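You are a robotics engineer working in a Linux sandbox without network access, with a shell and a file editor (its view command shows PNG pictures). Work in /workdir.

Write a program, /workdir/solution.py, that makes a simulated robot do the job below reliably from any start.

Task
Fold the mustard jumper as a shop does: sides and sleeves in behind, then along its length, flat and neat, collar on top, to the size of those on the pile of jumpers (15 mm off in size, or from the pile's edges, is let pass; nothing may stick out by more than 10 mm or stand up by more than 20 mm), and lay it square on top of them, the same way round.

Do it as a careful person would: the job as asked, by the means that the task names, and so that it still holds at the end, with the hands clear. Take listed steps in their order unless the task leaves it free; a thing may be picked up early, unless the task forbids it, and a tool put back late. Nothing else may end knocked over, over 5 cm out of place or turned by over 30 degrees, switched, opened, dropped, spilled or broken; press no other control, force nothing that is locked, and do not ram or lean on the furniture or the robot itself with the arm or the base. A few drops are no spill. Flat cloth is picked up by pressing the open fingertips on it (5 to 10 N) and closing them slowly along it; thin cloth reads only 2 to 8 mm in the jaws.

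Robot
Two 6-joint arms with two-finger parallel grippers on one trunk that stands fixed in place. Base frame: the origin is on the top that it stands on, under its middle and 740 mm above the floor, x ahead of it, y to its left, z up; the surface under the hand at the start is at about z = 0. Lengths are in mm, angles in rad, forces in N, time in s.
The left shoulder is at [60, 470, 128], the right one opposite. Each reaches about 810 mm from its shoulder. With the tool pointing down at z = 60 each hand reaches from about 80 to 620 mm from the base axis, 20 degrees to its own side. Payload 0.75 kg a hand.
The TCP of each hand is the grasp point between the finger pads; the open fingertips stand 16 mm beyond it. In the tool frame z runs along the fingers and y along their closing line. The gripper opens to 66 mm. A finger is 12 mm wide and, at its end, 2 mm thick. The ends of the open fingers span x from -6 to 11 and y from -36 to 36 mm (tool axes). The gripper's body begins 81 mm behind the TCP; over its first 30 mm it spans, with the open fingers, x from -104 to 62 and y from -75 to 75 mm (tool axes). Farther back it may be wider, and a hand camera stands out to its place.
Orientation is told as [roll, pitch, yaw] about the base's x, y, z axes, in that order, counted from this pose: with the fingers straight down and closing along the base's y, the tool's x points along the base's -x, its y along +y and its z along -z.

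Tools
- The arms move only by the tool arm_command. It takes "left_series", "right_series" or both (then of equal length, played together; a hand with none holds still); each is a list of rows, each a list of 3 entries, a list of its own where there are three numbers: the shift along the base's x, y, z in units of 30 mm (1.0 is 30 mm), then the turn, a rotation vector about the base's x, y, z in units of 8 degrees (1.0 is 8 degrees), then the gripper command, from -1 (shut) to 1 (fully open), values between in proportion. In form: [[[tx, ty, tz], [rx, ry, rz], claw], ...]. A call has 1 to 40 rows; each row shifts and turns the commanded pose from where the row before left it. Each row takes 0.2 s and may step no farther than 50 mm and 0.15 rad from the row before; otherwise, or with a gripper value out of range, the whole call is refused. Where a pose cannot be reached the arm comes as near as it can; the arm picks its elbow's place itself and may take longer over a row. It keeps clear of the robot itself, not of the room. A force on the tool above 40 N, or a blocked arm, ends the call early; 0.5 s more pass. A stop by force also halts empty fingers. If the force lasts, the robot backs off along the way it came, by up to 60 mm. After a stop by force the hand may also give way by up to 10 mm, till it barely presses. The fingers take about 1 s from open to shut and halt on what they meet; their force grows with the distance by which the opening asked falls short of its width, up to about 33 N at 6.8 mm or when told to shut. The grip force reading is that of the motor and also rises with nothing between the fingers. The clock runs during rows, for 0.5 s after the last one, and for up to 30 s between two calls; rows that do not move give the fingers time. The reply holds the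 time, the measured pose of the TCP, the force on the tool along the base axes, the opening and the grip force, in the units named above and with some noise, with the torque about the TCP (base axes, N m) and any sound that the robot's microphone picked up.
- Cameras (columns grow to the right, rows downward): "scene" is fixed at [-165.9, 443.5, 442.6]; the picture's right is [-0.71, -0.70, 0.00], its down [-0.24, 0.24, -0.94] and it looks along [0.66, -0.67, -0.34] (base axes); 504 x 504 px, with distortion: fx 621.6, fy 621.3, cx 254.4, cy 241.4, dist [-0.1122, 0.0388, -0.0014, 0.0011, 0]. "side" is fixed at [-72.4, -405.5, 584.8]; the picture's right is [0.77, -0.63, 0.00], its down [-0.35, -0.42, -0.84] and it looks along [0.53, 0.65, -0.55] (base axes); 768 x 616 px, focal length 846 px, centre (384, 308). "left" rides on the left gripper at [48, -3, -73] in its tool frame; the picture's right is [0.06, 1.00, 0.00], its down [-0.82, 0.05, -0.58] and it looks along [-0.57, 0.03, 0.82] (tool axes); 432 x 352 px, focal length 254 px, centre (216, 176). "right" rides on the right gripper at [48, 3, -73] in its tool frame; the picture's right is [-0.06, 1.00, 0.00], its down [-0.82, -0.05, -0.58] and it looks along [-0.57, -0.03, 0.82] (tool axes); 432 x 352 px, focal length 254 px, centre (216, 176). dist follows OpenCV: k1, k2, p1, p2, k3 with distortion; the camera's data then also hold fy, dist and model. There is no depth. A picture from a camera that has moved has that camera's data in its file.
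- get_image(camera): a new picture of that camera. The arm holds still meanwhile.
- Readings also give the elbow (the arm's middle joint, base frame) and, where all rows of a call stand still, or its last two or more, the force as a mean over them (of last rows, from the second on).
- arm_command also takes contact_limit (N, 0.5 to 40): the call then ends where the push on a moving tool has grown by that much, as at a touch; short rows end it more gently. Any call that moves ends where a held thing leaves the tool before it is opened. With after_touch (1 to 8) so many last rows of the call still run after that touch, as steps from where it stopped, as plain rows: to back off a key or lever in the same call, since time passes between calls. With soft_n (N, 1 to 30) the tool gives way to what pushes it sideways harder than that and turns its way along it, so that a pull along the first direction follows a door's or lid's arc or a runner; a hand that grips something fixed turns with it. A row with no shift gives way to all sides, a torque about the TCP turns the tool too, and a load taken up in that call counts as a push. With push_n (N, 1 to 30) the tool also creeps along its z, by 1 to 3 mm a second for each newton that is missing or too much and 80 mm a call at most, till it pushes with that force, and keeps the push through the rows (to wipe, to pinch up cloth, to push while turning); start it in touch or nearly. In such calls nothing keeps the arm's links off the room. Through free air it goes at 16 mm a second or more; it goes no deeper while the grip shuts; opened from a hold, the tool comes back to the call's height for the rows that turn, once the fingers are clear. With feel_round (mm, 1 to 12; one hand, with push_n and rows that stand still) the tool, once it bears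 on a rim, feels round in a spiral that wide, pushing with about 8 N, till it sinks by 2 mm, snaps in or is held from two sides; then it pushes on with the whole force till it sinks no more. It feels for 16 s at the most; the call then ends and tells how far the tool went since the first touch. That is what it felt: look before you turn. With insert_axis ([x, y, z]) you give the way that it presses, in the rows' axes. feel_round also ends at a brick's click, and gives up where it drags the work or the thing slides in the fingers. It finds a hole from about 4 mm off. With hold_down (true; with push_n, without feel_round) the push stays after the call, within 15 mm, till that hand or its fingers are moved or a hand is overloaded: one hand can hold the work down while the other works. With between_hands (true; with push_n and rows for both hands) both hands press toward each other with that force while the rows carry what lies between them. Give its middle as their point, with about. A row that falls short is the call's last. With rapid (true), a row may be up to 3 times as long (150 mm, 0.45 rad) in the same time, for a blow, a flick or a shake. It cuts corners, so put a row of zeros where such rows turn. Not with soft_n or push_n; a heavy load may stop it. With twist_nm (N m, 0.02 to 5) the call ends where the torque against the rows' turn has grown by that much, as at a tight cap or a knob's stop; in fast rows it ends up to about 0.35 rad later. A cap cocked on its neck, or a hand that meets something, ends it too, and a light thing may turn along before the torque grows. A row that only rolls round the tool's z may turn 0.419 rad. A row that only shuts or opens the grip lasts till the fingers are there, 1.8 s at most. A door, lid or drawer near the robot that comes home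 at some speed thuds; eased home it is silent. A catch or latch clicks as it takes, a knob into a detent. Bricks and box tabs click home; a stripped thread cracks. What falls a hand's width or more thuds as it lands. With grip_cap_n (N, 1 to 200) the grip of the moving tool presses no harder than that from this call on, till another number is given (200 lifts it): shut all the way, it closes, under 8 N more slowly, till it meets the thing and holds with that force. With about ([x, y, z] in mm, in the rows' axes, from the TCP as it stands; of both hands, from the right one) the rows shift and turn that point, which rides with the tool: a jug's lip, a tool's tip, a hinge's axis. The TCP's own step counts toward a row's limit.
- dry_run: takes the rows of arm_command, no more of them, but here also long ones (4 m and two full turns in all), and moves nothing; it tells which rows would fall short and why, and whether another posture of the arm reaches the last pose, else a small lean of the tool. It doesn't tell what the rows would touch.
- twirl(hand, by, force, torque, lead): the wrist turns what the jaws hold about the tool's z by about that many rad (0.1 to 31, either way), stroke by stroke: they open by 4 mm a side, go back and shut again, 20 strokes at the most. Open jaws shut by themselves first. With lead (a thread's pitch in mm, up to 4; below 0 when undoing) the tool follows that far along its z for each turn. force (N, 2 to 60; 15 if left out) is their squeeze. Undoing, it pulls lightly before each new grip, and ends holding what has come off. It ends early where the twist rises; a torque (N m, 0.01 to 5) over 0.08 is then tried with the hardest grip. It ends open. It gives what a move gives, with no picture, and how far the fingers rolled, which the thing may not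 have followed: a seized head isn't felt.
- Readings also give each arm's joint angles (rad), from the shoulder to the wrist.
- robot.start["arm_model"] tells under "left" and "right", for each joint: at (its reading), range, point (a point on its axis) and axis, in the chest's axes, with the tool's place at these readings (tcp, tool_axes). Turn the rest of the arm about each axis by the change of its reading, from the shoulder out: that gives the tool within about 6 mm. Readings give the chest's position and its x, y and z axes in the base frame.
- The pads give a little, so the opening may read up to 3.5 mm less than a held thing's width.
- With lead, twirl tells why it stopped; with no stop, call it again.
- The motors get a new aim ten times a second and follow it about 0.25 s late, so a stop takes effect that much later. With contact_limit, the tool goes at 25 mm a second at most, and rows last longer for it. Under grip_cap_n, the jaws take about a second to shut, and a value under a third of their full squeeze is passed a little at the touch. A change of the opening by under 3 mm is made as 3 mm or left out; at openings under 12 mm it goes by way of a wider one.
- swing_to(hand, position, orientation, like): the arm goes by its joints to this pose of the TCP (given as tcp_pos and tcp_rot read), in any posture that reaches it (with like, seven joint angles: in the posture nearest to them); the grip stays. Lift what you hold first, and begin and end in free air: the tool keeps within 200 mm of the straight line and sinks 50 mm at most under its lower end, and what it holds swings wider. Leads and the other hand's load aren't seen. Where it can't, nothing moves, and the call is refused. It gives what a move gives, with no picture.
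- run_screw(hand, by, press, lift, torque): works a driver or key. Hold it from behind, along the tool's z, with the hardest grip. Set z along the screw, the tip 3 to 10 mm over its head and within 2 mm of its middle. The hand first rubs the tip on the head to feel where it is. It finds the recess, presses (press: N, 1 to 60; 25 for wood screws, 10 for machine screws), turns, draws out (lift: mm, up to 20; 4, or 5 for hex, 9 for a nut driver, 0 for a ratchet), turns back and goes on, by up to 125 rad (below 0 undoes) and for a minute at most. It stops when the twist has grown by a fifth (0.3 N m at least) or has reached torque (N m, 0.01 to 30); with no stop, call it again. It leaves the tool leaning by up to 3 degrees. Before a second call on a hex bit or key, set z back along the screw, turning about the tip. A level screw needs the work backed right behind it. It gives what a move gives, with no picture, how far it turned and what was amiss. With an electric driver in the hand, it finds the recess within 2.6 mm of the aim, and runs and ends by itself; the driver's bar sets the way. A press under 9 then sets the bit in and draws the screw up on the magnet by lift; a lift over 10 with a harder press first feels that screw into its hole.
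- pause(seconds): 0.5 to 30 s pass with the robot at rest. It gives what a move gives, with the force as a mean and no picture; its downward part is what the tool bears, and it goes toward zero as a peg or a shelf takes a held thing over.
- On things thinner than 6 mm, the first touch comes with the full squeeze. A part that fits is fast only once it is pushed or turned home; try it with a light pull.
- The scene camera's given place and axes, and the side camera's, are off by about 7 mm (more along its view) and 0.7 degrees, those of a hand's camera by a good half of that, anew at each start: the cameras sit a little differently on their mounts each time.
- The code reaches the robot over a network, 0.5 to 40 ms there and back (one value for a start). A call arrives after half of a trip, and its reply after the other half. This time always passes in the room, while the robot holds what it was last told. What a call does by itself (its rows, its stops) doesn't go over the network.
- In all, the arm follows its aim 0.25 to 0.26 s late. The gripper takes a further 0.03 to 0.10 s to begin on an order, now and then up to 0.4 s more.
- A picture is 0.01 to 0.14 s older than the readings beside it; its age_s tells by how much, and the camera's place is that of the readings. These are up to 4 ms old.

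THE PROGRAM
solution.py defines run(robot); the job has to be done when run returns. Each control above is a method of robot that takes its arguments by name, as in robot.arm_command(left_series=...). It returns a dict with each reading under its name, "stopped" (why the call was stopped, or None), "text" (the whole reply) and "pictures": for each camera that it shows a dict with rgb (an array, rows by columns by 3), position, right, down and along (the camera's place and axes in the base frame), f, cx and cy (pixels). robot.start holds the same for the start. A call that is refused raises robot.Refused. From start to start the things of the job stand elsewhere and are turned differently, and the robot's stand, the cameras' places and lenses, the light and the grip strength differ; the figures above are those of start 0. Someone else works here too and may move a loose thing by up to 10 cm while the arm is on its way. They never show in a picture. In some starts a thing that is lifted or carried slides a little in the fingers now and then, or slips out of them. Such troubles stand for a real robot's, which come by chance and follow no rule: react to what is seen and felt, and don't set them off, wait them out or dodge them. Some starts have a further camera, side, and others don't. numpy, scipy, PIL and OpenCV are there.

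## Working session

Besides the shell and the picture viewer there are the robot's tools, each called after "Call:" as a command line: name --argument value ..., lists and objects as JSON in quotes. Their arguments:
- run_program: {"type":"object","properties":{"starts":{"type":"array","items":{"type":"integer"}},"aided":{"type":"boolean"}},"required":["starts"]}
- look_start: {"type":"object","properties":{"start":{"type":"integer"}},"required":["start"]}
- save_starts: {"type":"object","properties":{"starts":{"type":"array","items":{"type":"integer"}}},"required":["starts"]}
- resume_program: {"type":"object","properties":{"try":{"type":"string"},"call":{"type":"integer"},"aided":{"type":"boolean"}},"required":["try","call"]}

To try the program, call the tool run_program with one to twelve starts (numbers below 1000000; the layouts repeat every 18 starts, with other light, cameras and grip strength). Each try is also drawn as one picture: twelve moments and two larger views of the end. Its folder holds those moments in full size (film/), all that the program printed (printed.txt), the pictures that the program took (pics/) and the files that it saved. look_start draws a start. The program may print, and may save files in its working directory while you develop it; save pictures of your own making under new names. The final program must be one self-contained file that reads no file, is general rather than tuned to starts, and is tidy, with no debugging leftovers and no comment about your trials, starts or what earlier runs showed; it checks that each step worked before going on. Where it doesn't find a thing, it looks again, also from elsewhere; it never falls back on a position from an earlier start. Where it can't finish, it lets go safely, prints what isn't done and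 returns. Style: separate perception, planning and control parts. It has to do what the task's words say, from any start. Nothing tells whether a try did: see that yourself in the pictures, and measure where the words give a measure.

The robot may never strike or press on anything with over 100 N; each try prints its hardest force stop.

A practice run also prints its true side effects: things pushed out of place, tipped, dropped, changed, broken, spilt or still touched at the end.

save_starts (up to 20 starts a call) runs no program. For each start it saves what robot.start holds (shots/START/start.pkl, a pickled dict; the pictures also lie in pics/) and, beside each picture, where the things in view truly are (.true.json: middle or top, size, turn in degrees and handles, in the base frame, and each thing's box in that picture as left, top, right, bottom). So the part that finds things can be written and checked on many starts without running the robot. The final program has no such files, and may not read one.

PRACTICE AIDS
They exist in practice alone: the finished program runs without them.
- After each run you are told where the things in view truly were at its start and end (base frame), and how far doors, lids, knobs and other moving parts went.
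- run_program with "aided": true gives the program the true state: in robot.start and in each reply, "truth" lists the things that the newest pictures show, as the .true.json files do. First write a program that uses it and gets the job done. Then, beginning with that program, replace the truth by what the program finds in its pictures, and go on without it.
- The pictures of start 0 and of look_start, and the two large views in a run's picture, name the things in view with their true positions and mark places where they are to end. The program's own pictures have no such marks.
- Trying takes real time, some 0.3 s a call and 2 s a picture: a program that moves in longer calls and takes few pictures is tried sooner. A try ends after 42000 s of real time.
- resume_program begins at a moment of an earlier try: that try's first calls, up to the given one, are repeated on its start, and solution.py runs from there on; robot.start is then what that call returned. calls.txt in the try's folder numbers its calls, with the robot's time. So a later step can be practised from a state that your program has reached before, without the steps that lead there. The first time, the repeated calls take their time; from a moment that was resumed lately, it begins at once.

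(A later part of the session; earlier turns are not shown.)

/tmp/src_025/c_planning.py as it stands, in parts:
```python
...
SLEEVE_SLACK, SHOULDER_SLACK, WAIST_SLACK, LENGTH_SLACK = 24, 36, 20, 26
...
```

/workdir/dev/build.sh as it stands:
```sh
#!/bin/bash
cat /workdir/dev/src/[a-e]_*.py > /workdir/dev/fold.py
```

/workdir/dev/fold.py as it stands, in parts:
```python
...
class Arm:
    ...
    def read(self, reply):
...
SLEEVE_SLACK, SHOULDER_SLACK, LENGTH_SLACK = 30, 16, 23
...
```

```bash
cd /workdir/dev; cp fold.py ../solution.py; ls; wc -l src/*; cat src/a_base.py src/c_planning.py
```

```text
__pycache__
armfit.py
bite.py
build.sh
caltest.py
camerr.py
core.py
corners.py
creases.py
exp.py
fold.py
fold_027.txt
fold_032.txt
fold_035.txt
kin.py
lay2.py
layers.py
layouts.pk
lean.py
lengths.py
lib0.py
look.py
mock.py
moves.py
outline.py
piletest.py
queue.txt
score.py
score2.py
score_032.png
score_035.png
sheet.py
skew.py
slabs.py
slabview.py
slabview2.py
src
strips.py
summ.py
tips.py
trans.py
util.py
widths.py
widths2.py
widths3.py
wrap.py
  300 src/a_base.py
  296 src/b_perception.py
  275 src/c_planning.py
  280 src/d_control.py
  332 src/e_job.py
 1483 total
"""Fold the mustard jumper as a shop does and lay it square on the pile.

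The jumper lies face down. Its sleeves and sides are folded in, then the hem goes over the
collar. The packet is turned round, hung from its fold by both hands and draped on the pile,
which brings the collar on top. Only one arm reaches the pile's place, so the pile is slid
nearer for that and pushed back afterwards.

Lengths are in mm, forces in N, and angles in degrees except for joints and rotation vectors.
"""
import re
from contextlib import suppress
from dataclasses import dataclass, replace

import cv2
import numpy as np
from scipy.ndimage import map_coordinates
from scipy.optimize import least_squares
from scipy.spatial.transform import Rotation

HANDS = ("left", "right")
SIDE = {"left": 1, "right": -1}
HAND_ON = {1: "left", -1: "right"}


class Setback(Exception):
    """A move went wrong in a way that a new look and another try may mend."""


class Unfinished(Exception):
    """The job cannot be taken any further."""


# ---------------------------------------------------------------------------------------------
# Geometry
# ---------------------------------------------------------------------------------------------

def direction(heading):
    return np.array([np.cos(np.radians(heading)), np.sin(np.radians(heading))])


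def bearing(vector):
    return np.degrees(np.arctan2(vector[1], vector[0]))


def wrapped(angle, period=360):
    return (angle + period / 2) % period - period / 2


def unit(vector):
    return np.asarray(vector, float) / np.linalg.norm(vector)


def rotation(vector):
    angle = np.linalg.norm(vector)
    if angle < 1e-12:
        return np.eye(3)
    x, y, z = np.asarray(vector) / angle
    cross = np.array([[0, -z, y], [z, 0, -x], [-y, x, 0]])
    return np.eye(3) + np.sin(angle) * cross + (1 - np.cos(angle)) * cross @ cross


def turn_between(start, end):
    return Rotation.from_matrix(end @ start.T).as_rotvec()


def densified(corners, step):
    edges = zip(corners, np.roll(corners, -1, axis=0))
    return np.vstack([np.linspace(a, b, int(np.linalg.norm(b - a) / step) + 1, endpoint=False)
                      for a, b in edges])


@dataclass(frozen=True)
class Frame:
    """A place on the table; u runs along its heading and v to the left of that."""
    x: float
    y: float
    heading: float

    @property
    def origin(self):
        return np.array([self.x, self.y])

    @property
    def axes(self):
        return np.array([direction(self.heading), direction(self.heading + 90)])

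    def world(self, uv):
        return self.origin + np.asarray(uv) @ self.axes

    def local(self, xy):
        return (np.asarray(xy) - self.origin) @ self.axes.T

    def moved(self, u=0.0, v=0.0, turn=0.0):
        return Frame(*self.world([u, v]), self.heading + turn)

    def toward(self, goal, share):
        return Frame(*(self.origin + share * (goal.origin - self.origin)),
                     self.heading + share * (goal.heading - self.heading))

    def is_near(self, other, distance, angle):
        return (np.linalg.norm(other.origin - self.origin) <= distance
                and abs(other.heading - self.heading) <= angle)

    def pose(self, uv, z, turn=0.0, pitch=0.0, roll=0.0):
        return pose(self.world(uv), z, self.heading + turn, pitch, roll)


@dataclass(frozen=True)
class Box:
    """A rectangle round the origin of a frame, at the height of its outline."""
    frame: Frame
    length: float
    width: float
    height: float

    def distance(self, xy):
        beyond = np.abs(self.frame.local(xy)) - [self.length / 2, self.width / 2]
        return beyond.max(axis=-1)


class Shape:
    """A closed outline, with the signed distance to it (negative inside)."""
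    MARGIN = 160

    def __init__(self, points):
        self.points = np.asarray(points, float)
        self.corner = np.floor(self.points.min(axis=0)) - self.MARGIN
        size = (self.points.max(axis=0) + self.MARGIN - self.corner).astype(int)
        inside = np.zeros(size, np.uint8)
        polygon = np.round((self.points - self.corner)[:, ::-1] * 16).astype(np.int32)
        cv2.fillPoly(inside, [polygon], 1, shift=4)
        self.centroid = self.corner + np.argwhere(inside).mean(axis=0)
        field = (cv2.distanceTransform(1 - inside, cv2.DIST_L2, cv2.DIST_MASK_PRECISE)
                 - cv2.distanceTransform(inside, cv2.DIST_L2, cv2.DIST_MASK_PRECISE))
        self.field = cv2.GaussianBlur(field, (0, 0), 1.0).astype(float)

    def distance(self, xy):
        cells = np.moveaxis(np.asarray(xy) - self.corner, -1, 0)
        return map_coordinates(self.field, cells, order=1, mode="nearest")

    def across(self, frame, u):
        """The lowest and highest v of the outline at this u."""
        return self._span(frame.local(self.points), u)

    def along(self, frame, v):
        """The lowest and highest u of the outline at this v."""
        return self._span(frame.local(self.points)[:, ::-1], v)

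    @staticmethod
    def _span(points, at):
        cut = points[np.abs(points[:, 0] - at) < 4, 1]
        if len(cut) == 0:
            raise Setback("the jumper's outline is not as expected")
        return np.array([cut.min(), cut.max()])


# ---------------------------------------------------------------------------------------------
# Arm model
# ---------------------------------------------------------------------------------------------

FINGERS_DOWN = np.diag([-1.0, 1.0, -1.0])
FINGERTIPS = np.array([2.5, 0.0, 16.0])     # from the TCP, in tool axes
CAMERA_TO_TIPS = np.array([-45.5, 0.0, 89.0])
WRIST_TO_TIPS = 216
UPPER_ARM, FOREARM = 306, 300
EASY_REACH = 575                            # shoulder to wrist
FULL_OPENING = 66
MOVING_JOINTS = [0, 1, 3, 4, 5, 6]
SAGGING_JOINTS = [1, 2, 4]
JOINT_MARGINS = np.array([[0.03, 0.03, 0.35, 0.03, 0.03, 0.03], [-0.03] * 6])
# Likely size of an arm's errors: joint offsets, sag under load, the camera's shift and turn.
ERROR_SIZES = np.array([0.04] * 6 + [0.004] * 3 + [4.0] * 3 + [0.01] * 3)


def pose(xy, z, heading, pitch=0.0, roll=0.0):
    """A wish for the fingertips. The hand's camera looks toward the heading; pitch points
    the fingers that way and roll to the left of it."""
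    return np.array([xy[0], xy[1], z, heading, pitch, roll], float)


def raised(wish, z):
    return np.r_[wish[:2], z, wish[3:]]


def tool_axes(heading, pitch, roll):
    return Rotation.from_euler("ZXY", [heading, roll, -pitch], degrees=True).as_matrix() \
        @ FINGERS_DOWN


class Arm:
    """Kinematics of one arm, with the errors that lie between its readings and the truth."""

    def __init__(self, start, hand):
        model, chest = start["arm_model"][hand], np.array(start["chest position"])
        self.hand = hand
        self.rest = np.array(model["at"])[MOVING_JOINTS]
        self.limits = np.array(model["range"])[MOVING_JOINTS]
        self.pivots = np.array(model["point"])[MOVING_JOINTS] + chest
        self.hinges = np.array([unit(model["axis"][j]) for j in MOVING_JOINTS])
        self.rest_tcp = np.array(model["tcp"]) + chest
        self.rest_axes = Rotation.from_matrix(np.array(model["tool_axes"]).T).as_matrix()
        self.shoulder = self.pivots[1]
        self.errors = np.zeros(len(ERROR_SIZES))
        self.read(start)

    def read(self, reply):
        self.posture = {"position": reply[self.hand + "_tcp_pos"],
                        "orientation": reply[self.hand + "_tcp_rot"],
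                        "like": reply[self.hand + "_joint angles"]}
        self.joints = np.array(self.posture["like"])[MOVING_JOINTS]
        self.read_tcp = np.array(self.posture["position"])
        turn = Rotation.from_euler("xyz", self.posture["orientation"])
        self.read_axes = turn.as_matrix() @ FINGERS_DOWN
        self.gap = reply[self.hand + "_finger_gap"]
        self.support = reply[self.hand + "_force"][2]
        self.correct(self.errors)

    def correct(self, errors):
        self.errors = errors
        tcp, self.axes = self.truly(self.read_tcp, self.read_axes, self.joints, errors)
        self.tips = tcp + self.axes @ FINGERTIPS

    def chain(self, joints):
        """TCP, tool axes, and each joint's pivot and hinge."""
        turn, shift, pivots, hinges = np.eye(3), np.zeros(3), [], []
        for hinge, pivot, angle in zip(self.hinges, self.pivots, joints - self.rest):
            pivots.append(turn @ pivot + shift)
            hinges.append(turn @ hinge)
            step = rotation(hinge * angle)
            shift = turn @ (pivot - step @ pivot) + shift
            turn = turn @ step
        return turn @ self.rest_tcp + shift, turn @ self.rest_axes, np.array(pivots), \
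            np.array(hinges)

    def offsets(self, joints, errors):
        """True joint angles less the read ones."""
        tcp, axes, pivots, hinges = self.chain(joints)
        masses = np.array([(pivots[1] + pivots[2]) / 2, (pivots[2] + pivots[4]) / 2,
                           tcp + axes @ [10, 0, -110]])
        weights = np.array([8.0, 8.0, 9.0])
        offsets = errors[:6].copy()
        for first, joint in enumerate(SAGGING_JOINTS):
            lever = weights[first:] @ (masses[first:] - pivots[joint]) / 1000
            offsets[joint] += errors[6 + first] * (hinges[joint] @ [-lever[1], lever[0], 0])
        return offsets

    def truly(self, position, axes, joints, errors):
        """Where something on the hand truly is, given where it is read to be."""
        read_tcp, read_axes = self.chain(joints)[:2]
        true_tcp, true_axes = self.chain(joints + self.offsets(joints, errors))[:2]
        turn = true_axes @ read_axes.T
        return true_tcp + turn @ (position - read_tcp), turn @ axes

    def command_for(self, tips, axes, joints):
        """The TCP, axes and joints to ask for so that the fingertips truly get there, or as near
        as the joints' ranges let them."""
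        tcp = tips - axes @ FINGERTIPS
        offsets = self.offsets(joints, self.errors)
        low, high = self.limits.T + offsets + JOINT_MARGINS
        joints = np.clip(joints + offsets, low, high)
        for _ in range(60):
            now, now_axes, pivots, hinges = self.chain(joints)
            miss = np.r_[tcp - now, 200 * turn_between(now_axes, axes)]
            if np.linalg.norm(miss) < 0.2:
                break
            jacobian = np.vstack([np.cross(hinges, now - pivots).T, 200 * hinges.T])
            jacobian *= np.where(jacobian.T @ miss > 0, joints < high, joints > low)
            step = np.linalg.solve(jacobian.T @ jacobian + 100 * np.eye(6), jacobian.T @ miss)
            joints = np.clip(joints + step / max(1, np.abs(step).max() / 0.3), low, high)
        joints = joints - self.offsets(joints, self.errors)
        return *self.chain(joints)[:2], joints

    def stretch(self, wish):
        """Distance from the shoulder to the wrist."""
        wrist = wish[:3] - WRIST_TO_TIPS * tool_axes(*wish[3:])[:, 2]
        return np.linalg.norm(wrist - self.shoulder)

    def leaned(self, wish):
        """The tool axes nearest to the wish that are in reach and clear the table."""
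        pitch, roll = np.meshgrid(wish[4] + np.arange(-45, 56), wish[5] + np.arange(-75, 76))
        a, b = np.radians(pitch), np.radians(roll)
        fingers = np.stack([np.sin(a), np.cos(a) * np.sin(b), -np.cos(a) * np.cos(b)], -1)
        fingers = fingers @ rotation([0, 0, np.radians(wish[3])]).T
        wrist = wish[:3] - WRIST_TO_TIPS * fingers - self.shoulder
        stretch = np.linalg.norm(wrist, axis=-1)
        radius = np.linalg.norm(wrist[..., :2], axis=-1)
        elbow = (stretch ** 2 + FOREARM ** 2 - UPPER_ARM ** 2) / (2 * FOREARM * stretch)
        slope = np.arctan2(wrist[..., 2], radius) - np.arccos(np.clip(elbow, -1, 1))
        outward = (wrist[..., :2] * fingers[..., :2]).sum(-1) / radius
        bend = np.arccos(np.clip(np.cos(slope) * outward + np.sin(slope) * fingers[..., 2], -1, 1))
        body = (max(wish[2], 0) - 75 * np.abs(np.sin(b))
                + (97 * np.cos(a) + np.minimum(104 * np.sin(a), -62 * np.sin(a))) * np.cos(b))
        breaches = ((stretch - EASY_REACH) / 4, (bend - 2.05) / 0.02, (170 - radius) / 10,
                    (14 - body) / 3)
        cost = ((pitch - wish[4]) / 35) ** 2 + ((roll - wish[5]) / 15) ** 2 \
            + sum(np.maximum(0, breach) ** 2 for breach in breaches)
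        best = np.unravel_index(cost.argmin(), cost.shape)
        return tool_axes(wish[3], pitch[best], roll[best])


# ---------------------------------------------------------------------------------------------
# Planning
# ---------------------------------------------------------------------------------------------

WORK_X = 140                    # where the neck lies best for both hands
PARKING = Frame(290, -155, -3)  # where the packet waits for the pile
# Between these places of the pile both hands reach over it without leaning further.
LOADING = Frame(305, 155, -12), Frame(345, 160, -24)
SPLAY = 30                      # two hands that work side by side lean apart by this
SLEEVE_CREASE = -11             # its heading in the jumper's frame
FOLDED_SLEEVE_REACH = 220
WAIST = 336
# The cloth that a crease and its pinch use up.
SLEEVE_SLACK, SHOULDER_SLACK, LENGTH_SLACK = 30, 16, 23
HEM_TAPER = 6                   # the waist goes farther in, to stay hidden under the chest
FOLD_GRIP = (32, 13)            # the packet is pinched this far from its sides and its fold
# Once the packet is laid down, its fold lies this far beyond each hand's pinch.
FOLD_OVERHANG = {"left": 31, "right": 27}
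DRIFT = -2                      # it lands this far to the left of the hands' middle
PUSH_BEND = 0.18                # a pushed pile follows curves up to this, in degrees a mm
CALIBRATION_POSES = ((-90, 150, 260, 0, -15, -15), (-60, 130, 250, 50, -20, -20),
                     (-130, 120, 170, 10, 20, -20), (-70, 230, 230, -60, 0, 0),
                     (70, 150, 200, -120, -10, 15), (20, 260, 150, -90, 15, 0))
# The fold's way up from the table, as (u, v, z), and down onto the pile, as (u, z, roll).
LIFT = ((3, 0, 40), (18, 0, 90), (42, 0, 140), (62, 0, 180), (68, 15, 212), (55, 65, 250))
DRAPE = ((-162, 139, 0), (-112, 137, 6), (-62, 113, 14), (-32, 87, 20), (-12, 60, 26), (0, 34, 30))


@dataclass
class Carry:
    """Each hand pinches at the first pose of its way and lets go at the last."""
    ways: dict
    opening: float
    withdraw: tuple = (0, 0, 18)
    release: float = 22


def mirrored(wish, side):
    return np.asarray(wish, float) * [1, side, 1, side, 1, side]


def calibration_poses(centre):
    return [{hand: mirrored(wish, SIDE[hand]) + [centre[0], centre[1] / 2, 0, 0, 0, 0]
             for hand in HANDS} for wish in CALIBRATION_POSES]


def survey_pose(arm, frame, half_width, stagger):
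    """Above the hand's own edge of the jumper, or as near to that as the arm reaches. The hands
    are staggered, so that each sees past its fingers to one end."""
    side = SIDE[arm.hand]
    ahead = stagger * side * (1 if frame.y > 0 else -1)
    wish = frame.pose((ahead, side * half_width), 330, -side * 90, -2)
    while arm.stretch(wish) > EASY_REACH - 5 and wish[2] > 200:
        wish += [0, 8 * np.sign(arm.shoulder[1] - wish[1]), -6, 0, 0, 0]
    return wish


def uncrossed(wishes):
    """The same poses, with each hand drawn out to its own side of the other."""
    if len(wishes) < 2:
        return wishes
    gap = wishes["left"][1] - wishes["right"][1]
    outward = max(0, 110 - gap / 2) if gap < 90 else 0
    return {hand: wish + [0, SIDE[hand] * outward, 0, 0, 0, 0] for hand, wish in wishes.items()}


def aside_pose(hand, middle_y):
    return pose((290, middle_y + SIDE[hand] * 360), 260, -SIDE[hand] * 90)


def overhead_poses(arm, frame, z, offsets, half_size=135):
    """Poses with the camera at these offsets over the frame and all round it in view."""
    def poses(heading):
        for offset in offsets:
            pitch = -np.degrees(np.arctan2(half_size + offset, z - 90))
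            camera = np.r_[frame.origin + offset * direction(heading), z]
            tips = camera + tool_axes(heading, pitch, 0) @ CAMERA_TO_TIPS
            yield pose(tips, tips[2], heading, pitch)

    def awkwardness(heading):
        twist = abs(heading - bearing(frame.origin - arm.shoulder[:2]))
        lean = max(np.linalg.norm(turn_between(arm.leaned(wish), tool_axes(*wish[3:])))
                   for wish in poses(heading))
        return np.degrees(lean) + 0.01 * abs(heading) + max(0, twist - 140)

    return list(poses(min((frame.heading + turn for turn in (-180, -90, 0, 90)), key=awkwardness)))


def arch(start, end, height, power, count):
    """A way over a crease, flatter than a half circle so that the cloth stays slack. The hand
    rolls only on the way down."""
    angles = np.linspace(0, np.pi, count + 1)
    radii = (np.abs(np.cos(angles)) ** power + np.sin(angles) ** power) ** (-1 / power)
    way = np.linspace(start, end, count + 1)
    way[:, :2] = (start[:2] + end[:2]) / 2 - np.outer(radii * np.cos(angles), (end - start)[:2] / 2)
    way[:, 2] += height * radii * np.sin(angles)
    way[:, 5] = np.interp(angles / np.pi, [0.4, 0.9], [start[5], end[5]])
    return way


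def sleeve_fold(shape, frame, side):
    """The cuff goes across the back, over a crease through the armpit."""
    points = frame.local(shape.points) * [1, side]
    root = ARMPIT + [-48, 18]
    lengths = np.linalg.norm(points - root, axis=1) * (points[:, 1] > FOLDED_SLEEVE_REACH - 20)
    cuff = points[lengths > lengths.max() - 8].mean(axis=0)
    pick = cuff - 7 * unit(cuff - root)
    normal = direction(SLEEVE_CREASE + 90)
    span = 2 * (pick - ARMPIT) @ normal - SLEEVE_SLACK
    place = pick - span * normal
    way = arch(frame.pose(pick * [1, side], 4, -side * 40),
               frame.pose(place * [1, side], 14, side * (40 + 2 * SLEEVE_CREASE), 0, side * 35),
               0.24 * span, 1.7, 14)
    beyond_cuff = direction(frame.heading + side * (2 * SLEEVE_CREASE - 50))
    return Carry({HAND_ON[side]: way}, 30, (*20 * beyond_cuff, 12))


def side_fold(shape, frame, side, width, last):
    """The far hand takes the shoulder, the near one the waist. The first crease lies half the
    width from the middle, and the last one the whole width from the first."""
    points = frame.local(shape.points) * [1, side]
    shoulder = points[np.argmax(points @ direction(135)), 0] + 14
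    ways = {}
    for hand, u, slack, z, turn, roll in ((HAND_ON[-side], shoulder, SHOULDER_SLACK, 24, 38, 30),
                                          (HAND_ON[side], WAIST, -HEM_TAPER, 16, 0, 8)):
        far_edge, edge = np.sort(side * shape.across(frame, u))
        crease = width + far_edge if last else width / 2 + np.clip((far_edge + edge) / 4, -6, 6)
        v = edge - 8
        span = max(2 * (v - crease) - slack, 50)
        ways[hand] = arch(frame.pose((u, side * v), 4, side * turn),
                          frame.pose((u, side * (v - span)), z, -side * turn, 0, side * roll),
                          0.4 * span, 1.6, 10)
    return Carry(ways, 26, (*-8 * side * frame.axes[1], 18))


def length_fold(shape, frame, length):
    """Both corners of the hem go up to the collar."""
    top = frame.local(shape.points)[:, 0].min()
    edges = shape.across(frame, 340)
    ways = {}
    for hand, side in SIDE.items():
        v = side * ((side * edges).max() - 16)
        hem = shape.along(frame, v)[1] - 9
        span = 2 * (hem - top - length) - LENGTH_SLACK
        ways[hand] = arch(frame.pose((hem, v), 4, -side * 90, SPLAY),
                          frame.pose((hem - span, v), 30, -side * 90, SPLAY, side * 15),
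                          0.38 * span, 1.5, 16)
    return Carry(ways, 32, (*-14 * frame.axes[0], 10))


def gliding(start, goal, grips, z):
    """Ways for hands that stay at their (u, v) while the frame goes from start to goal."""
    count = int(max(np.linalg.norm(goal.origin - start.origin) / 15,
                    abs(goal.heading - start.heading) / 5)) + 2
    frames = [start.toward(goal, share) for share in np.linspace(0, 1, count)]
    return {hand: np.array([frame.pose(uv, z, turn, pitch) for frame in frames])
            for hand, (uv, turn, pitch) in grips.items()}


def side_by_side(u, v, half_gap):
    return {hand: ((u, v + side * half_gap), -side * 90, SPLAY) for hand, side in SIDE.items()}


def pull(shape, frame, goal):
    """Two pressing hands draw the jumper toward the goal by its leading edge."""
    along, across = frame.local(goal.origin)
    if abs(along) > max(0.8 * abs(across), 20):
        u = 65 if along < 0 else 310
        grips = side_by_side(u, shape.across(frame, u).mean(), 65)
        goal = frame.moved(along, np.clip(across, -0.7 * abs(along), 0.7 * abs(along)),
                           goal.heading - frame.heading)
    else:
        side = 1 if across > 0 else -1
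        v = side * (min((side * shape.across(frame, u)).max() for u in (90, 280)) - 40)
        far = 1 if frame.toward(goal, 0.5).world((280, v))[1] > 0 else -1
        grips = {HAND_ON[far]: ((280, v), -far * 90, 20), HAND_ON[-far]: ((90, v), far * 90, 20)}
    return gliding(frame, goal, grips, 8), goal


def turning_stroke(packet, goal):
    """Two pressing hands take the packet toward the goal, by a quarter turn at the most."""
    strokes = np.ceil(max(abs(goal.heading - packet.heading), 1) / 90)
    end = packet.toward(goal, 1 / strokes)
    end = replace(end, x=max(end.x, goal.x))
    turn = end.heading - packet.heading
    return gliding(replace(packet, heading=-turn / 2), replace(end, heading=turn / 2),
                   side_by_side(0, 0, 58), 22), end


def push_course(start, goal):
    """A pushed pile goes square to the pushed face, so it has to be steered to its goal.
    Gives the way that face looks, the curve's bends at both ends, and how badly they serve."""
    chord = goal.origin - start.origin
    length, turn = np.linalg.norm(chord), goal.heading - start.heading
    face = 90 * round(wrapped(bearing(chord) - start.heading - turn / 2) / 90)
    slant = wrapped(bearing(chord) - start.heading - face)
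    first, last = np.meshgrid(*[np.linspace(-PUSH_BEND, PUSH_BEND, 41) * length] * 2)
    cost = (length * np.radians((2 * first + last) / 6 - slant)) ** 2 \
        + ((first + last) / 2 - turn) ** 2 + 1000 * (first ** 2 + last ** 2) / length ** 2
    return face, first.flat[cost.argmin()], last.flat[cost.argmin()], cost.min()


def loading_place(home):
    """The pile's frame for loading, turned so that one push takes it home again."""
    places = [Frame.toward(*LOADING, share) for share in np.linspace(0, 1, 7)]
    return min(places, key=lambda place: push_course(place, home)[-1])


def pile_push(start, goal, half_size):
    """The left hand's way behind one face of the pile, and where that takes the pile."""
    face, first, last, _ = push_course(start, goal)
    chord = goal.origin - start.origin
    shares = np.linspace(0, 1, int(np.linalg.norm(chord) / 15) + 2)
    headings = start.heading + first * shares + (last - first) * shares ** 2 / 2
    steps = direction(face + (headings[1:] + headings[:-1]) / 2).T
    course = np.vstack([np.zeros(2), np.cumsum(steps, axis=0)])
    course *= chord @ course[-1] / (course[-1] @ course[-1])
    frames = [Frame(*(start.origin + xy), heading) for xy, heading in zip(course, headings)]
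    behind = -direction(face) * half_size
    lean = (face, 32) if face in (0, -90) else (face - 180 * np.sign(face), -32)
    way = [frame.pose(behind, 6, *lean) for frame in frames]
    clear = [frame.pose(behind - 42 * direction(face), 6, *lean) for frame in (start, frames[-1])]
    return np.array([clear[0], *way, clear[1]]), frames[-1]


def over_far_edge(pile, z):
    return {hand: pile.frame.pose((pile.length / 2, side * 55), z, -side * 90, SPLAY)
            for hand, side in SIDE.items()}


def transfer(shape, packet, pile, pile_top, far_edges):
    """The packet hangs from its fold and is trailed over the pile, collar first."""
    frame = packet.frame
    edges = shape.across(frame, -packet.length / 2 + 25)
    middle, half_gap = edges.mean(), max(np.ptp(edges) / 2 - FOLD_GRIP[0], 54)
    hanging = pile_top + packet.length + 22
    ways = {}
    for hand, side in SIDE.items():
        grip = middle + side * half_gap
        fold = shape.along(frame, grip)[0] + FOLD_GRIP[1]
        way = [frame.pose((fold + u, grip + v), z, -side * 90, SPLAY)
               for u, v, z in ((0, 0, 10), *LIFT)]
        release = far_edges[hand] - FOLD_OVERHANG[hand]
        course = [(-115, -150, hanging, 0), (-135, -55, hanging - 10, 0),
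                  (-135, 0, pile_top + 146, 0)]
        course += [(release + u, 0, pile_top + z, trail) for u, z, trail in DRAPE]
        beside = side * (half_gap - 1) - DRIFT
        way += [pile.pose((u, v + beside), z, -side * 90, SPLAY, -side * trail)
                for u, v, z, trail in course]
        ways[hand] = np.array(way)
    return Carry(ways, 46, (*26 * pile.axes[0], 18), 32)


def pats(frame, z):
    """Places for both hands to press the packet flat: at its fold, then in its middle."""
    return [{hand: frame.pose((u, side * 55), z, -side * 90, SPLAY) for hand, side in SIDE.items()}
            for u in (45, -10)]


def nudges(frame, bulges, half_width, depth, z):
    """Two rounds of ways on which both hands close in on the sides and rise as they draw back.
    Where a side bulges they go this deep, at last with a fingertip on its farthest point."""
    rounds = [{}, {}]
    for hand, side in SIDE.items():
        own = bulges[side * bulges[:, 1] > 0]
        points, end = (own, half_width - depth) if len(own) else (bulges, half_width + 6)
        peak = np.clip(points[np.abs(points[:, 1]).argmax(), 0], -66, 66)
        for ways, inward in zip(rounds, (FULL_OPENING, FULL_OPENING / 2)):
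            u = peak - np.copysign(inward, peak)
            ways[hand] = [frame.pose((u, side * v), z + lift, -side * 90, 10) for v, lift in (
                (half_width + 42, 0), (half_width + 22, 0), (end, 0), (end + 8, 22),
                (half_width + 42, 22))]
    return rounds
```

```bash
cd /workdir/dev; cat src/e_job.py
```

```text
# ---------------------------------------------------------------------------------------------
# The job
# ---------------------------------------------------------------------------------------------

TRIES = 4
PINCH_FORCE, DRAG_FORCE, PILE_FORCE = 6, 5, 19
PACKET_HEIGHT = 12
PILE_RIM = 2                    # the pile's corners stand out this far beyond its sides
PILE_SHOULDER = 3               # its outline lies this far below a pressing fingertip
STICK_OUT = 10
PILE_GUESSES = ((390, 520), (390, 340), (300, 620), (470, 600))


class Job:
    def __init__(self, robot):
        self.hands = Hands(robot)
        self.frame = None           # the jumper's: at the neck, later in the packet's middle
        self.shape = None           # its outline, as long as nothing has touched it
        self.sleeves_out = [1, -1]
        self.open_sides = [1, -1]
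        self.packet = None
        self.pile = self.pile_hue = self.pile_top = self.size = None
        self.home = None            # where the pile stood, once it has been moved
        self.loaded = False
        self.flaws = []

    def steps(self):
        return [("find the jumper", self.calibrate),
                ("measure the pile", self.measure_pile),
                ("fold the left sleeve", lambda: self.fold_sleeve(1)),
                ("fold the right sleeve", lambda: self.fold_sleeve(-1)),
                ("fold the first side", self.fold_side),
                ("fold the second side", self.fold_side),
                ("fold it along its length", self.fold_length),
                ("turn the packet", self.turn_packet),
                ("bring the pile nearer", self.fetch_pile),
                ("lay the packet on the pile", self.lay_on_pile),
                ("pat it flat", self.pat_flat),
                ("square it up", self.square_up)]

    def persist(self, step):
        """Run a step; after a setback, let go, look afresh and run it again."""
        for tries_left in reversed(range(TRIES)):
            try:
                return step()
            except Setback as setback:
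                self.shape = None
                self.free_hands()
                if not tries_left:
                    raise Unfinished(str(setback)) from None

    def free_hands(self):
        for _ in range(TRIES):
            low = [hand for hand in HANDS if self.hands.aim[hand][2] < CLEAR_HEIGHT
                   or self.hands.opening[hand] < FULL_OPENING]
            try:
                if low:
                    self.hands.let_go(low, FULL_OPENING)
                return
            except Setback:
                continue

    # Looking

    def survey(self, centre, half_widths, stagger, z):
        """The jumper's whole outline; if need be, look again from elsewhere."""
        for wider in (0, 50, 130):
            self.hands.travel({hand: survey_pose(arm, centre, half_widths[SIDE[hand]] + wider,
                                                 stagger)
                               for hand, arm in self.hands.arms.items()}, hold=1)
            shape, seen = mustard_shape([self.hands.look(hand) for hand in HANDS], centre.origin, z)
            if seen > 0.9:
                return shape
            if shape:
                centre = Frame(*shape.centroid, centre.heading)
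        raise Setback("the jumper is not wholly in view")

    def look_at_jumper(self):
        if self.shape:
            return
        half_widths = {side: 330 if side in self.sleeves_out else 170 if side in self.open_sides
                       else 130 for side in (1, -1)}
        shape = self.survey(self.frame.moved(180), half_widths, 70, 4 if self.open_sides else 8)
        if self.open_sides:
            self.frame, miss = align(shape, landmarks(self.open_sides), self.frame)
            if miss > 12:
                raise Setback("the jumper does not lie flat")
        else:
            strip = fit_box(lambda z: shape.points, Box(self.frame, 0, 0, 0)).frame
            self.frame = strip.moved(shape.along(strip, 0)[1] - BODY_LENGTH)
        self.shape = shape

    def look_at_packet(self):
        if not self.shape:
            upright = replace(self.frame, heading=0)
            self.shape = self.survey(upright, {1: 130, -1: 130}, 25, PACKET_HEIGHT)
            self.packet = fit_box(lambda z: self.shape.points, Box(self.frame, 0, 0, 0))
            self.frame = self.packet.frame

    def look_down(self, frame, z, offsets, half_size=135):
        views = []
        for wish in overhead_poses(self.hands.arms["left"], frame, z, offsets, half_size):
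            self.hands.travel({"left": wish}, hold=1)
            views.append(self.hands.look("left"))
        return views

    def pile_mask(self, view):
        return view.mustard if self.loaded else view.of_hue(self.pile_hue)

    def find_pile(self):
        for place in PILE_GUESSES:
            view, = self.look_down(Frame(*place, 0), 450, [-40], 200)
            centre, hue = pile_patch(view, view.mustard if self.loaded else view.coloured, 60)
            if centre is not None:
                self.pile_hue = hue
                box = top_box([view], self.pile_mask, Box(Frame(*centre, 0), 0, 0, 60))
                if box:
                    return box
        raise Setback("the pile is not in view")

    def look_at_pile(self, offsets=(0,)):
        """The top of the pile, seen from right above it."""
        guess = self.pile or self.find_pile()
        for _ in range(3):
            views = self.look_down(guess.frame, guess.height + 315, offsets)
            box = top_box(views, self.pile_mask, guess)
            if box and box.frame.is_near(guess.frame, 35, 45) and min(box.length, box.width) > 120:
                return box, views
            guess = replace(guess, frame=(box or self.find_pile()).frame)
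        raise Setback("the top of the pile is not in view")

    def look_at_laid_jumper(self):
        self.stand_aside("right", 100)
        laid, views = self.look_at_pile()
        return laid, views[0]

    def approach(self, ways, mask_of, shape, z):
        """Hover over the ways' starts and make sure that the thing is still there."""
        self.hands.travel({hand: raised(way[0], way[0][2] + HOVER) for hand, way in ways.items()},
                          hold=1)
        views = [self.hands.look(hand) for hand in ways]
        for view, way in zip(views, ways.values()):
            if mismatch(view, mask_of(view), shape, z, way[0][:2]) > 0.1:
                raise Setback("the work is no longer where it was seen")
        return views

    # Handling

    def stand_aside(self, hand, middle_y):
        self.hands.travel({hand: aside_pose(hand, middle_y)})

    def carry(self, planner, *details):
        """Plan from the survey, then once more from close by, and carry that out."""
        shape, self.shape = self.shape, None
        views = self.approach(planner(shape, *details).ways, lambda view: view.mustard, shape, 8)
        self.hands.carry(planner(refined(shape, views, 5), *details), PINCH_FORCE)

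    def drag(self, ways, goal):
        self.approach(ways, lambda view: view.mustard, self.shape, 8)
        self.shape = None
        self.hands.drag(ways, DRAG_FORCE)
        self.frame = goal

    def bring_to(self, goal, y_tolerance):
        for _ in range(3):
            self.look_at_jumper()
            if (abs(self.frame.x - goal.x) < 28 and abs(self.frame.y - goal.y) < y_tolerance
                    and abs(self.frame.heading - goal.heading) < 7):
                return
            self.drag(*pull(self.shape, self.frame, goal))
        self.look_at_jumper()

    # Steps

    def calibrate(self):
        """Find the flat jumper, and learn the arms' errors from its known outline."""
        for centre in (Frame(350, -40, 0), Frame(260, -40, 0), Frame(430, -100, 0)):
            self.hands.travel({hand: survey_pose(arm, centre, 310, 60)
                               for hand, arm in self.hands.arms.items()}, hold=1)
            views = [self.hands.look(hand) for hand in HANDS]
            shape, _ = mustard_shape(views, centre.origin, FLAT_HEIGHT, carve=False)
            if shape:
                break
        else:
            raise Setback("no mustard jumper is in view")
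        frame, _ = align(shape, CUT.points, Frame(*(shape.centroid - CUT.centroid), 0))
        for goals in calibration_poses(frame.world((180, 0))):
            self.hands.travel(goals, hold=1)
            views += [self.hands.look(hand) for hand in HANDS]
        errors, self.frame = calibrate(self.hands.arms, views, frame)
        for hand, arm in self.hands.arms.items():
            arm.correct(errors[hand])

    def measure_pile(self):
        self.pile = None
        self.pile, views = self.look_at_pile((-100, 25))
        if collar_turn(views[-1], self.pile) != 0:
            raise Setback("the pile's collar does not face the robot")
        goal = self.pile.frame.pose((0, 0), self.pile.height + 12)
        self.approach({"left": [goal]}, self.pile_mask, self.pile, self.pile.height)
        self.pile_top = self.hands.pat({"left": goal}, PINCH_FORCE)["left"]
        self.pile = top_box(views[-1:], self.pile_mask,
                            replace(self.pile, height=self.pile_top - PILE_SHOULDER))
        self.size = self.pile.length, self.pile.width

    def fold_sleeve(self, side):
        self.look_at_jumper()
        if overhang(self.shape, self.frame, side) > FOLDED_SLEEVE_REACH:
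            self.stand_aside(HAND_ON[-side], self.frame.y)
            self.carry(sleeve_fold, self.frame, side)
            self.look_at_jumper()
        if overhang(self.shape, self.frame, side) > FOLDED_SLEEVE_REACH:
            raise Setback("the sleeve still lies out")
        self.sleeves_out.remove(side)

    def fold_side(self):
        """The side that lies nearer to the middle of the table goes first."""
        self.look_at_jumper()
        side = min(self.open_sides, key=lambda side: side * (self.frame.y - 8))
        self.bring_to(Frame(WORK_X, -side * 35, 0), 28)
        self.carry(side_fold, self.frame, side, self.size[1], len(self.open_sides) == 1)
        self.open_sides.remove(side)
        try:
            self.persist(self.look_at_jumper)
            if np.ptp(self.shape.across(self.frame, 250)) > 265 - 50 * (not self.open_sides):
                raise Setback("the side did not stay folded")
        except Setback:
            self.open_sides.append(side)
            raise

    def fold_length(self):
        self.bring_to(Frame(WORK_X, 0, 0), 60)
        neck = self.frame
        self.carry(length_fold, neck, self.size[0])
        self.frame = neck.moved(85, turn=-180)
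        self.persist(self.look_at_packet)
        if self.packet.length > 0.75 * BODY_LENGTH:
            self.frame = neck
            raise Setback("the hem did not stay on the collar")

    def turn_packet(self):
        for _ in range(4):
            self.look_at_packet()
            if self.frame.is_near(PARKING, 35, 15):
                return
            self.drag(*turning_stroke(self.frame, PARKING))
        raise Setback("the packet does not follow the hands")

    def fetch_pile(self):
        self.stand_aside("right", 0)
        for _ in range(3):
            self.pile, _ = self.look_at_pile()
            start = self.pile.frame
            goal = loading_place(self.home or start)
            if start.is_near(goal, 25, 10):
                return
            ways = gliding(start, goal, {"left": ((0, 0), 0, 0)}, self.pile_top + 6)
            self.approach(ways, self.pile_mask, self.pile, self.pile.height)
            self.home = self.home or start
            self.hands.drag(ways, PILE_FORCE)
            self.pile = replace(self.pile, frame=goal)
        raise Setback("the pile does not follow the hand")

    def lay_on_pile(self):
        self.shape = None
        self.fetch_pile()
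        self.hands.travel(over_far_edge(self.pile, self.pile_top + 45), hold=1)
        views = {hand: self.hands.look(hand) for hand in HANDS}
        far_edges = {hand: far_end(view, self.pile_mask(view), self.pile)
                     for hand, view in views.items()}
        self.turn_packet()
        self.carry(transfer, self.packet, self.pile.frame, self.pile_top, far_edges)
        self.loaded = True
        self.pile = replace(self.pile, height=self.pile_top + 22)

    def pat_flat(self):
        for goals in pats(self.pile.frame, self.pile_top + 32):
            self.hands.travel({hand: raised(goal, goal[2] + HOVER) for hand, goal in goals.items()})
            self.hands.pat(goals, PINCH_FORCE)

    def square_up(self):
        """Sides that stand out are nudged in, deeper each time that they spring back."""
        below, half_width = self.pile.frame, self.size[1] / 2 + PILE_RIM + STICK_OUT
        laid, view = self.look_at_laid_jumper()
        for depth in (9, 13):
            out = bulges(view, self.pile, half_width)
            if len(out) < 3 or not laid.frame.is_near(below, 20, 12):
                break
            rounds = nudges(below, out, half_width, depth, self.pile_top + 13)
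            self.approach(rounds[0], self.pile_mask, laid, laid.height)
            for ways in rounds:
                self.hands.nudge(ways)
            laid, view = self.look_at_laid_jumper()
        if not laid.frame.is_near(below, 12, 8) or len(bulges(view, self.pile, half_width + 5)):
            self.flaws.append("the jumper does not lie square on the pile")

    def return_pile(self):
        self.stand_aside("right", 0)
        for tolerance in (15, 20, 25, 35):
            self.pile = replace(self.pile, frame=self.look_at_pile()[0].frame)
            if self.pile.frame.is_near(self.home, tolerance, 15):
                return
            way, reached = pile_push(self.pile.frame, self.home, self.size[1] / 2 + PILE_RIM + 6)
            self.hands.shove("left", way)
            self.pile = replace(self.pile, frame=reached)
        raise Setback("the pile does not go back to its place")

    def clear_hands(self):
        self.hands.travel({hand: aside_pose(hand, 0) for hand in HANDS})

    def run(self):
        steps = self.steps()
        for index, (name, step) in enumerate(steps):
            if not self.attempt(name, step):
                self.flaws += [f"not begun: {later}" for later, _ in steps[index + 1:]]
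                break
        if self.home:
            self.attempt("put the pile back", self.return_pile)
        self.attempt("clear the hands", self.clear_hands)
        print("\n".join(self.flaws) or "The jumper lies folded on the pile.")

    def attempt(self, name, step):
        try:
            self.persist(step)
        except Unfinished as reason:
            self.flaws.append(f"could not {name}: {reason}")
            return False
        return True


def run(robot):
    Job(robot).run()
```

```bash
cd /workdir/dev; cp fold.py fold_038b.txt; python - <<'E'
import re
p='src/c_planning.py'; s=open(p).read()
s=s.replace("""SLEEVE_SLACK, SHOULDER_SLACK, LENGTH_SLACK = 30, 16, 23
HEM_TAPER = 6                   # the waist goes farther in, to stay hidden under the chest
""","""SLEEVE_SLACK, SHOULDER_SLACK, WAIST_SLACK, LENGTH_SLACK = 30, 14, 2, 13
SPREAD = 8                      # the packet widens by this when it is turned over
""")
s=s.replace("WAIST, -HEM_TAPER, 16, 0, 8","WAIST, WAIST_SLACK, 16, 0, 8")
s=s.replace('FOLD_OVERHANG = {"left": 31, "right": 27}','FOLD_OVERHANG = {"left": 34, "right": 30}')
open(p,'w').write(s)
p='src/e_job.py'; s=open(p).read()
s=s.replace("side, self.size[1], len(self.open_sides) == 1)","side, self.size[1] - SPREAD, len(self.open_sides) == 1)")
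open(p,'w').write(s)
E
./build.sh; awk 'length>100' fold.py; diff fold.py fold_038b.txt; cp fold.py ../solution.py; cat score2.py; OMP_NUM_THREADS=1 timeout 500 python mock.py 0 | tail -5
```

```text
610,611c610,611
< SLEEVE_SLACK, SHOULDER_SLACK, WAIST_SLACK, LENGTH_SLACK = 30, 14, 2, 13
< SPREAD = 8                      # the packet widens by this when it is turned over
---
> SLEEVE_SLACK, SHOULDER_SLACK, LENGTH_SLACK = 30, 16, 23
> HEM_TAPER = 6                   # the waist goes farther in, to stay hidden under the chest
614c614
< FOLD_OVERHANG = {"left": 34, "right": 30}
---
> FOLD_OVERHANG = {"left": 31, "right": 27}
721c721
<                                           (HAND_ON[side], WAIST, WAIST_SLACK, 16, 0, 8)):
---
>                                           (HAND_ON[side], WAIST, -HEM_TAPER, 16, 0, 8)):
1372c1372
<         self.carry(side_fold, self.frame, side, self.size[1] - SPREAD, len(self.open_sides) == 1)
---
>         self.carry(side_fold, self.frame, side, self.size[1], len(self.open_sides) == 1)
"""score2.py RUNS -> extents of the laid jumper against the top slab, from a plain run's pictures."""
import sys,glob,json,numpy as np,cv2,fold as F
class NoArm:
    joints=None; read_axes=np.eye(3); read_tcp=np.zeros(3); errors=np.zeros(15)
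    def truly(s,p,a,j,e): return p,a
def view(f):
    d=json.load(open(f[:-4]+'.json')); d['rgb']=cv2.imread(f)[:,:,::-1].copy(); v=F.View(d,NoArm()); v.rgb=cv2.resize(d['rgb'],None,fx=2,fy=2,interpolation=cv2.INTER_CUBIC); v.name=f; return v
ims=[]; o=[]
for run in sorted(sum((glob.glob(f'/workdir/runs/{r}'+('' if 'start' in r else '_start*')) for r in sys.argv[1].split(',')),[]),key=lambda x:int(x.split('start')[-1])):
    name=run.split('start')[-1]; bare=laid=None
    for f in sorted(glob.glob(run+'/pics/*_left.png'))[14:]:
        d=json.load(open(f[:-4]+'.json')); x,y,z=d['position']
        if not(z>340 and 90<y<235 and d['along'][2]<-.85): continue
        v=view(f); g=F.table_grid(v.position[:2],45,3); vis=v.from_above(~v.hidden,g,70)>0
        if (v.from_above(v.of_hue(110),g,70)>0)[vis].mean()>.8: bare=v; laid=None
        elif bare and abs(z-bare.position[2]-27)<14 and np.linalg.norm(v.position[:2]-bare.position[:2])<30 and (v.from_above(v.mustard,g,92)>0)[vis].mean()>.6: laid=v
    if not laid: print(name,'-'); continue
    # level the camera: the slab's outline gives place and scale
    b=F.top_box([bare],lambda v:v.of_hue(110),F.Box(F.Frame(*bare.position[:2],-15),0,0,65)); k=np.array([b.length/171,b.width/166]); f=b.frame
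    G=f.world(F.table_grid(np.zeros(2),125,.5)[::-1,::-1]*k); v=laid; z=92
    P=f.local(v.cast(v.edge(v.mustard),z))/k; P=P[np.abs(P).max(1)<135]
    med=lambda a,s:np.median(s*P[(s*P[:,a]>50)&(np.abs(P[:,1-a])<65),a])
    md=[med(0,-1),med(0,1),med(1,-1),med(1,1)]; ext=[-P[:,0].min(),P[:,0].max(),-P[:,1].min(),P[:,1].max()]
    box=F.fit_box(lambda z:P,F.Box(F.Frame(0,0,0),0,0,0)); prof=[np.ptp(P[np.abs(P[:,0]-u)<5,1]) for u in(-62,-35,0,35,62)]; o.append(md+ext+prof)
    print(name,'near/far/right/left median',np.int_(np.round(md)).tolist(),'max',np.int_(np.round(ext)).tolist(),f'size {md[0]+md[1]:.0f}x{md[2]+md[3]:.0f} ({ext[0]+ext[1]:.0f}x{ext[2]+ext[3]:.0f}) turn {box.frame.heading:.1f} slab {b.length:.0f}x{b.width:.0f} W',np.int_(prof).tolist())
    im=np.dstack([v.from_above(v.rgb[...,c],G,z) for c in range(3)]).copy()
    for h,col in((92,(255,255,255)),(102,(255,0,0)),(77,(0,0,255))):
        a,bb=int(249-2*h),int(249+2*h); cv2.rectangle(im,(a,a),(bb,bb),col,1)
    im=cv2.resize(im,(350,350),interpolation=cv2.INTER_AREA); cv2.putText(im,name,(4,18),0,.6,(255,0,255),2); ims.append(im)
print('mean',np.mean(o,0).round(1),'sd',np.std(o,0).round(1))
while len(ims)%6: ims.append(ims[0]*0)
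cv2.imwrite('/tmp/s.png',np.vstack([np.hstack(ims[i:i+6]) for i in range(0,len(ims),6)])[:,:,::-1])
0 [184.0, 0.0] (400,560,-10.0) -> (417,557,-9.8) END ['the jumper does not lie square on the pile'] t 322 real 25 calls 275 drags 5 reseen 0
     length pole 29 right [103. -35.  55.]
     turn pole 17 right [142. -19.  18.]
     lay clash 1 [182. 191. 287.] [157.  86. 289.]
     return pile 11 left [268.  78.  14.]
```

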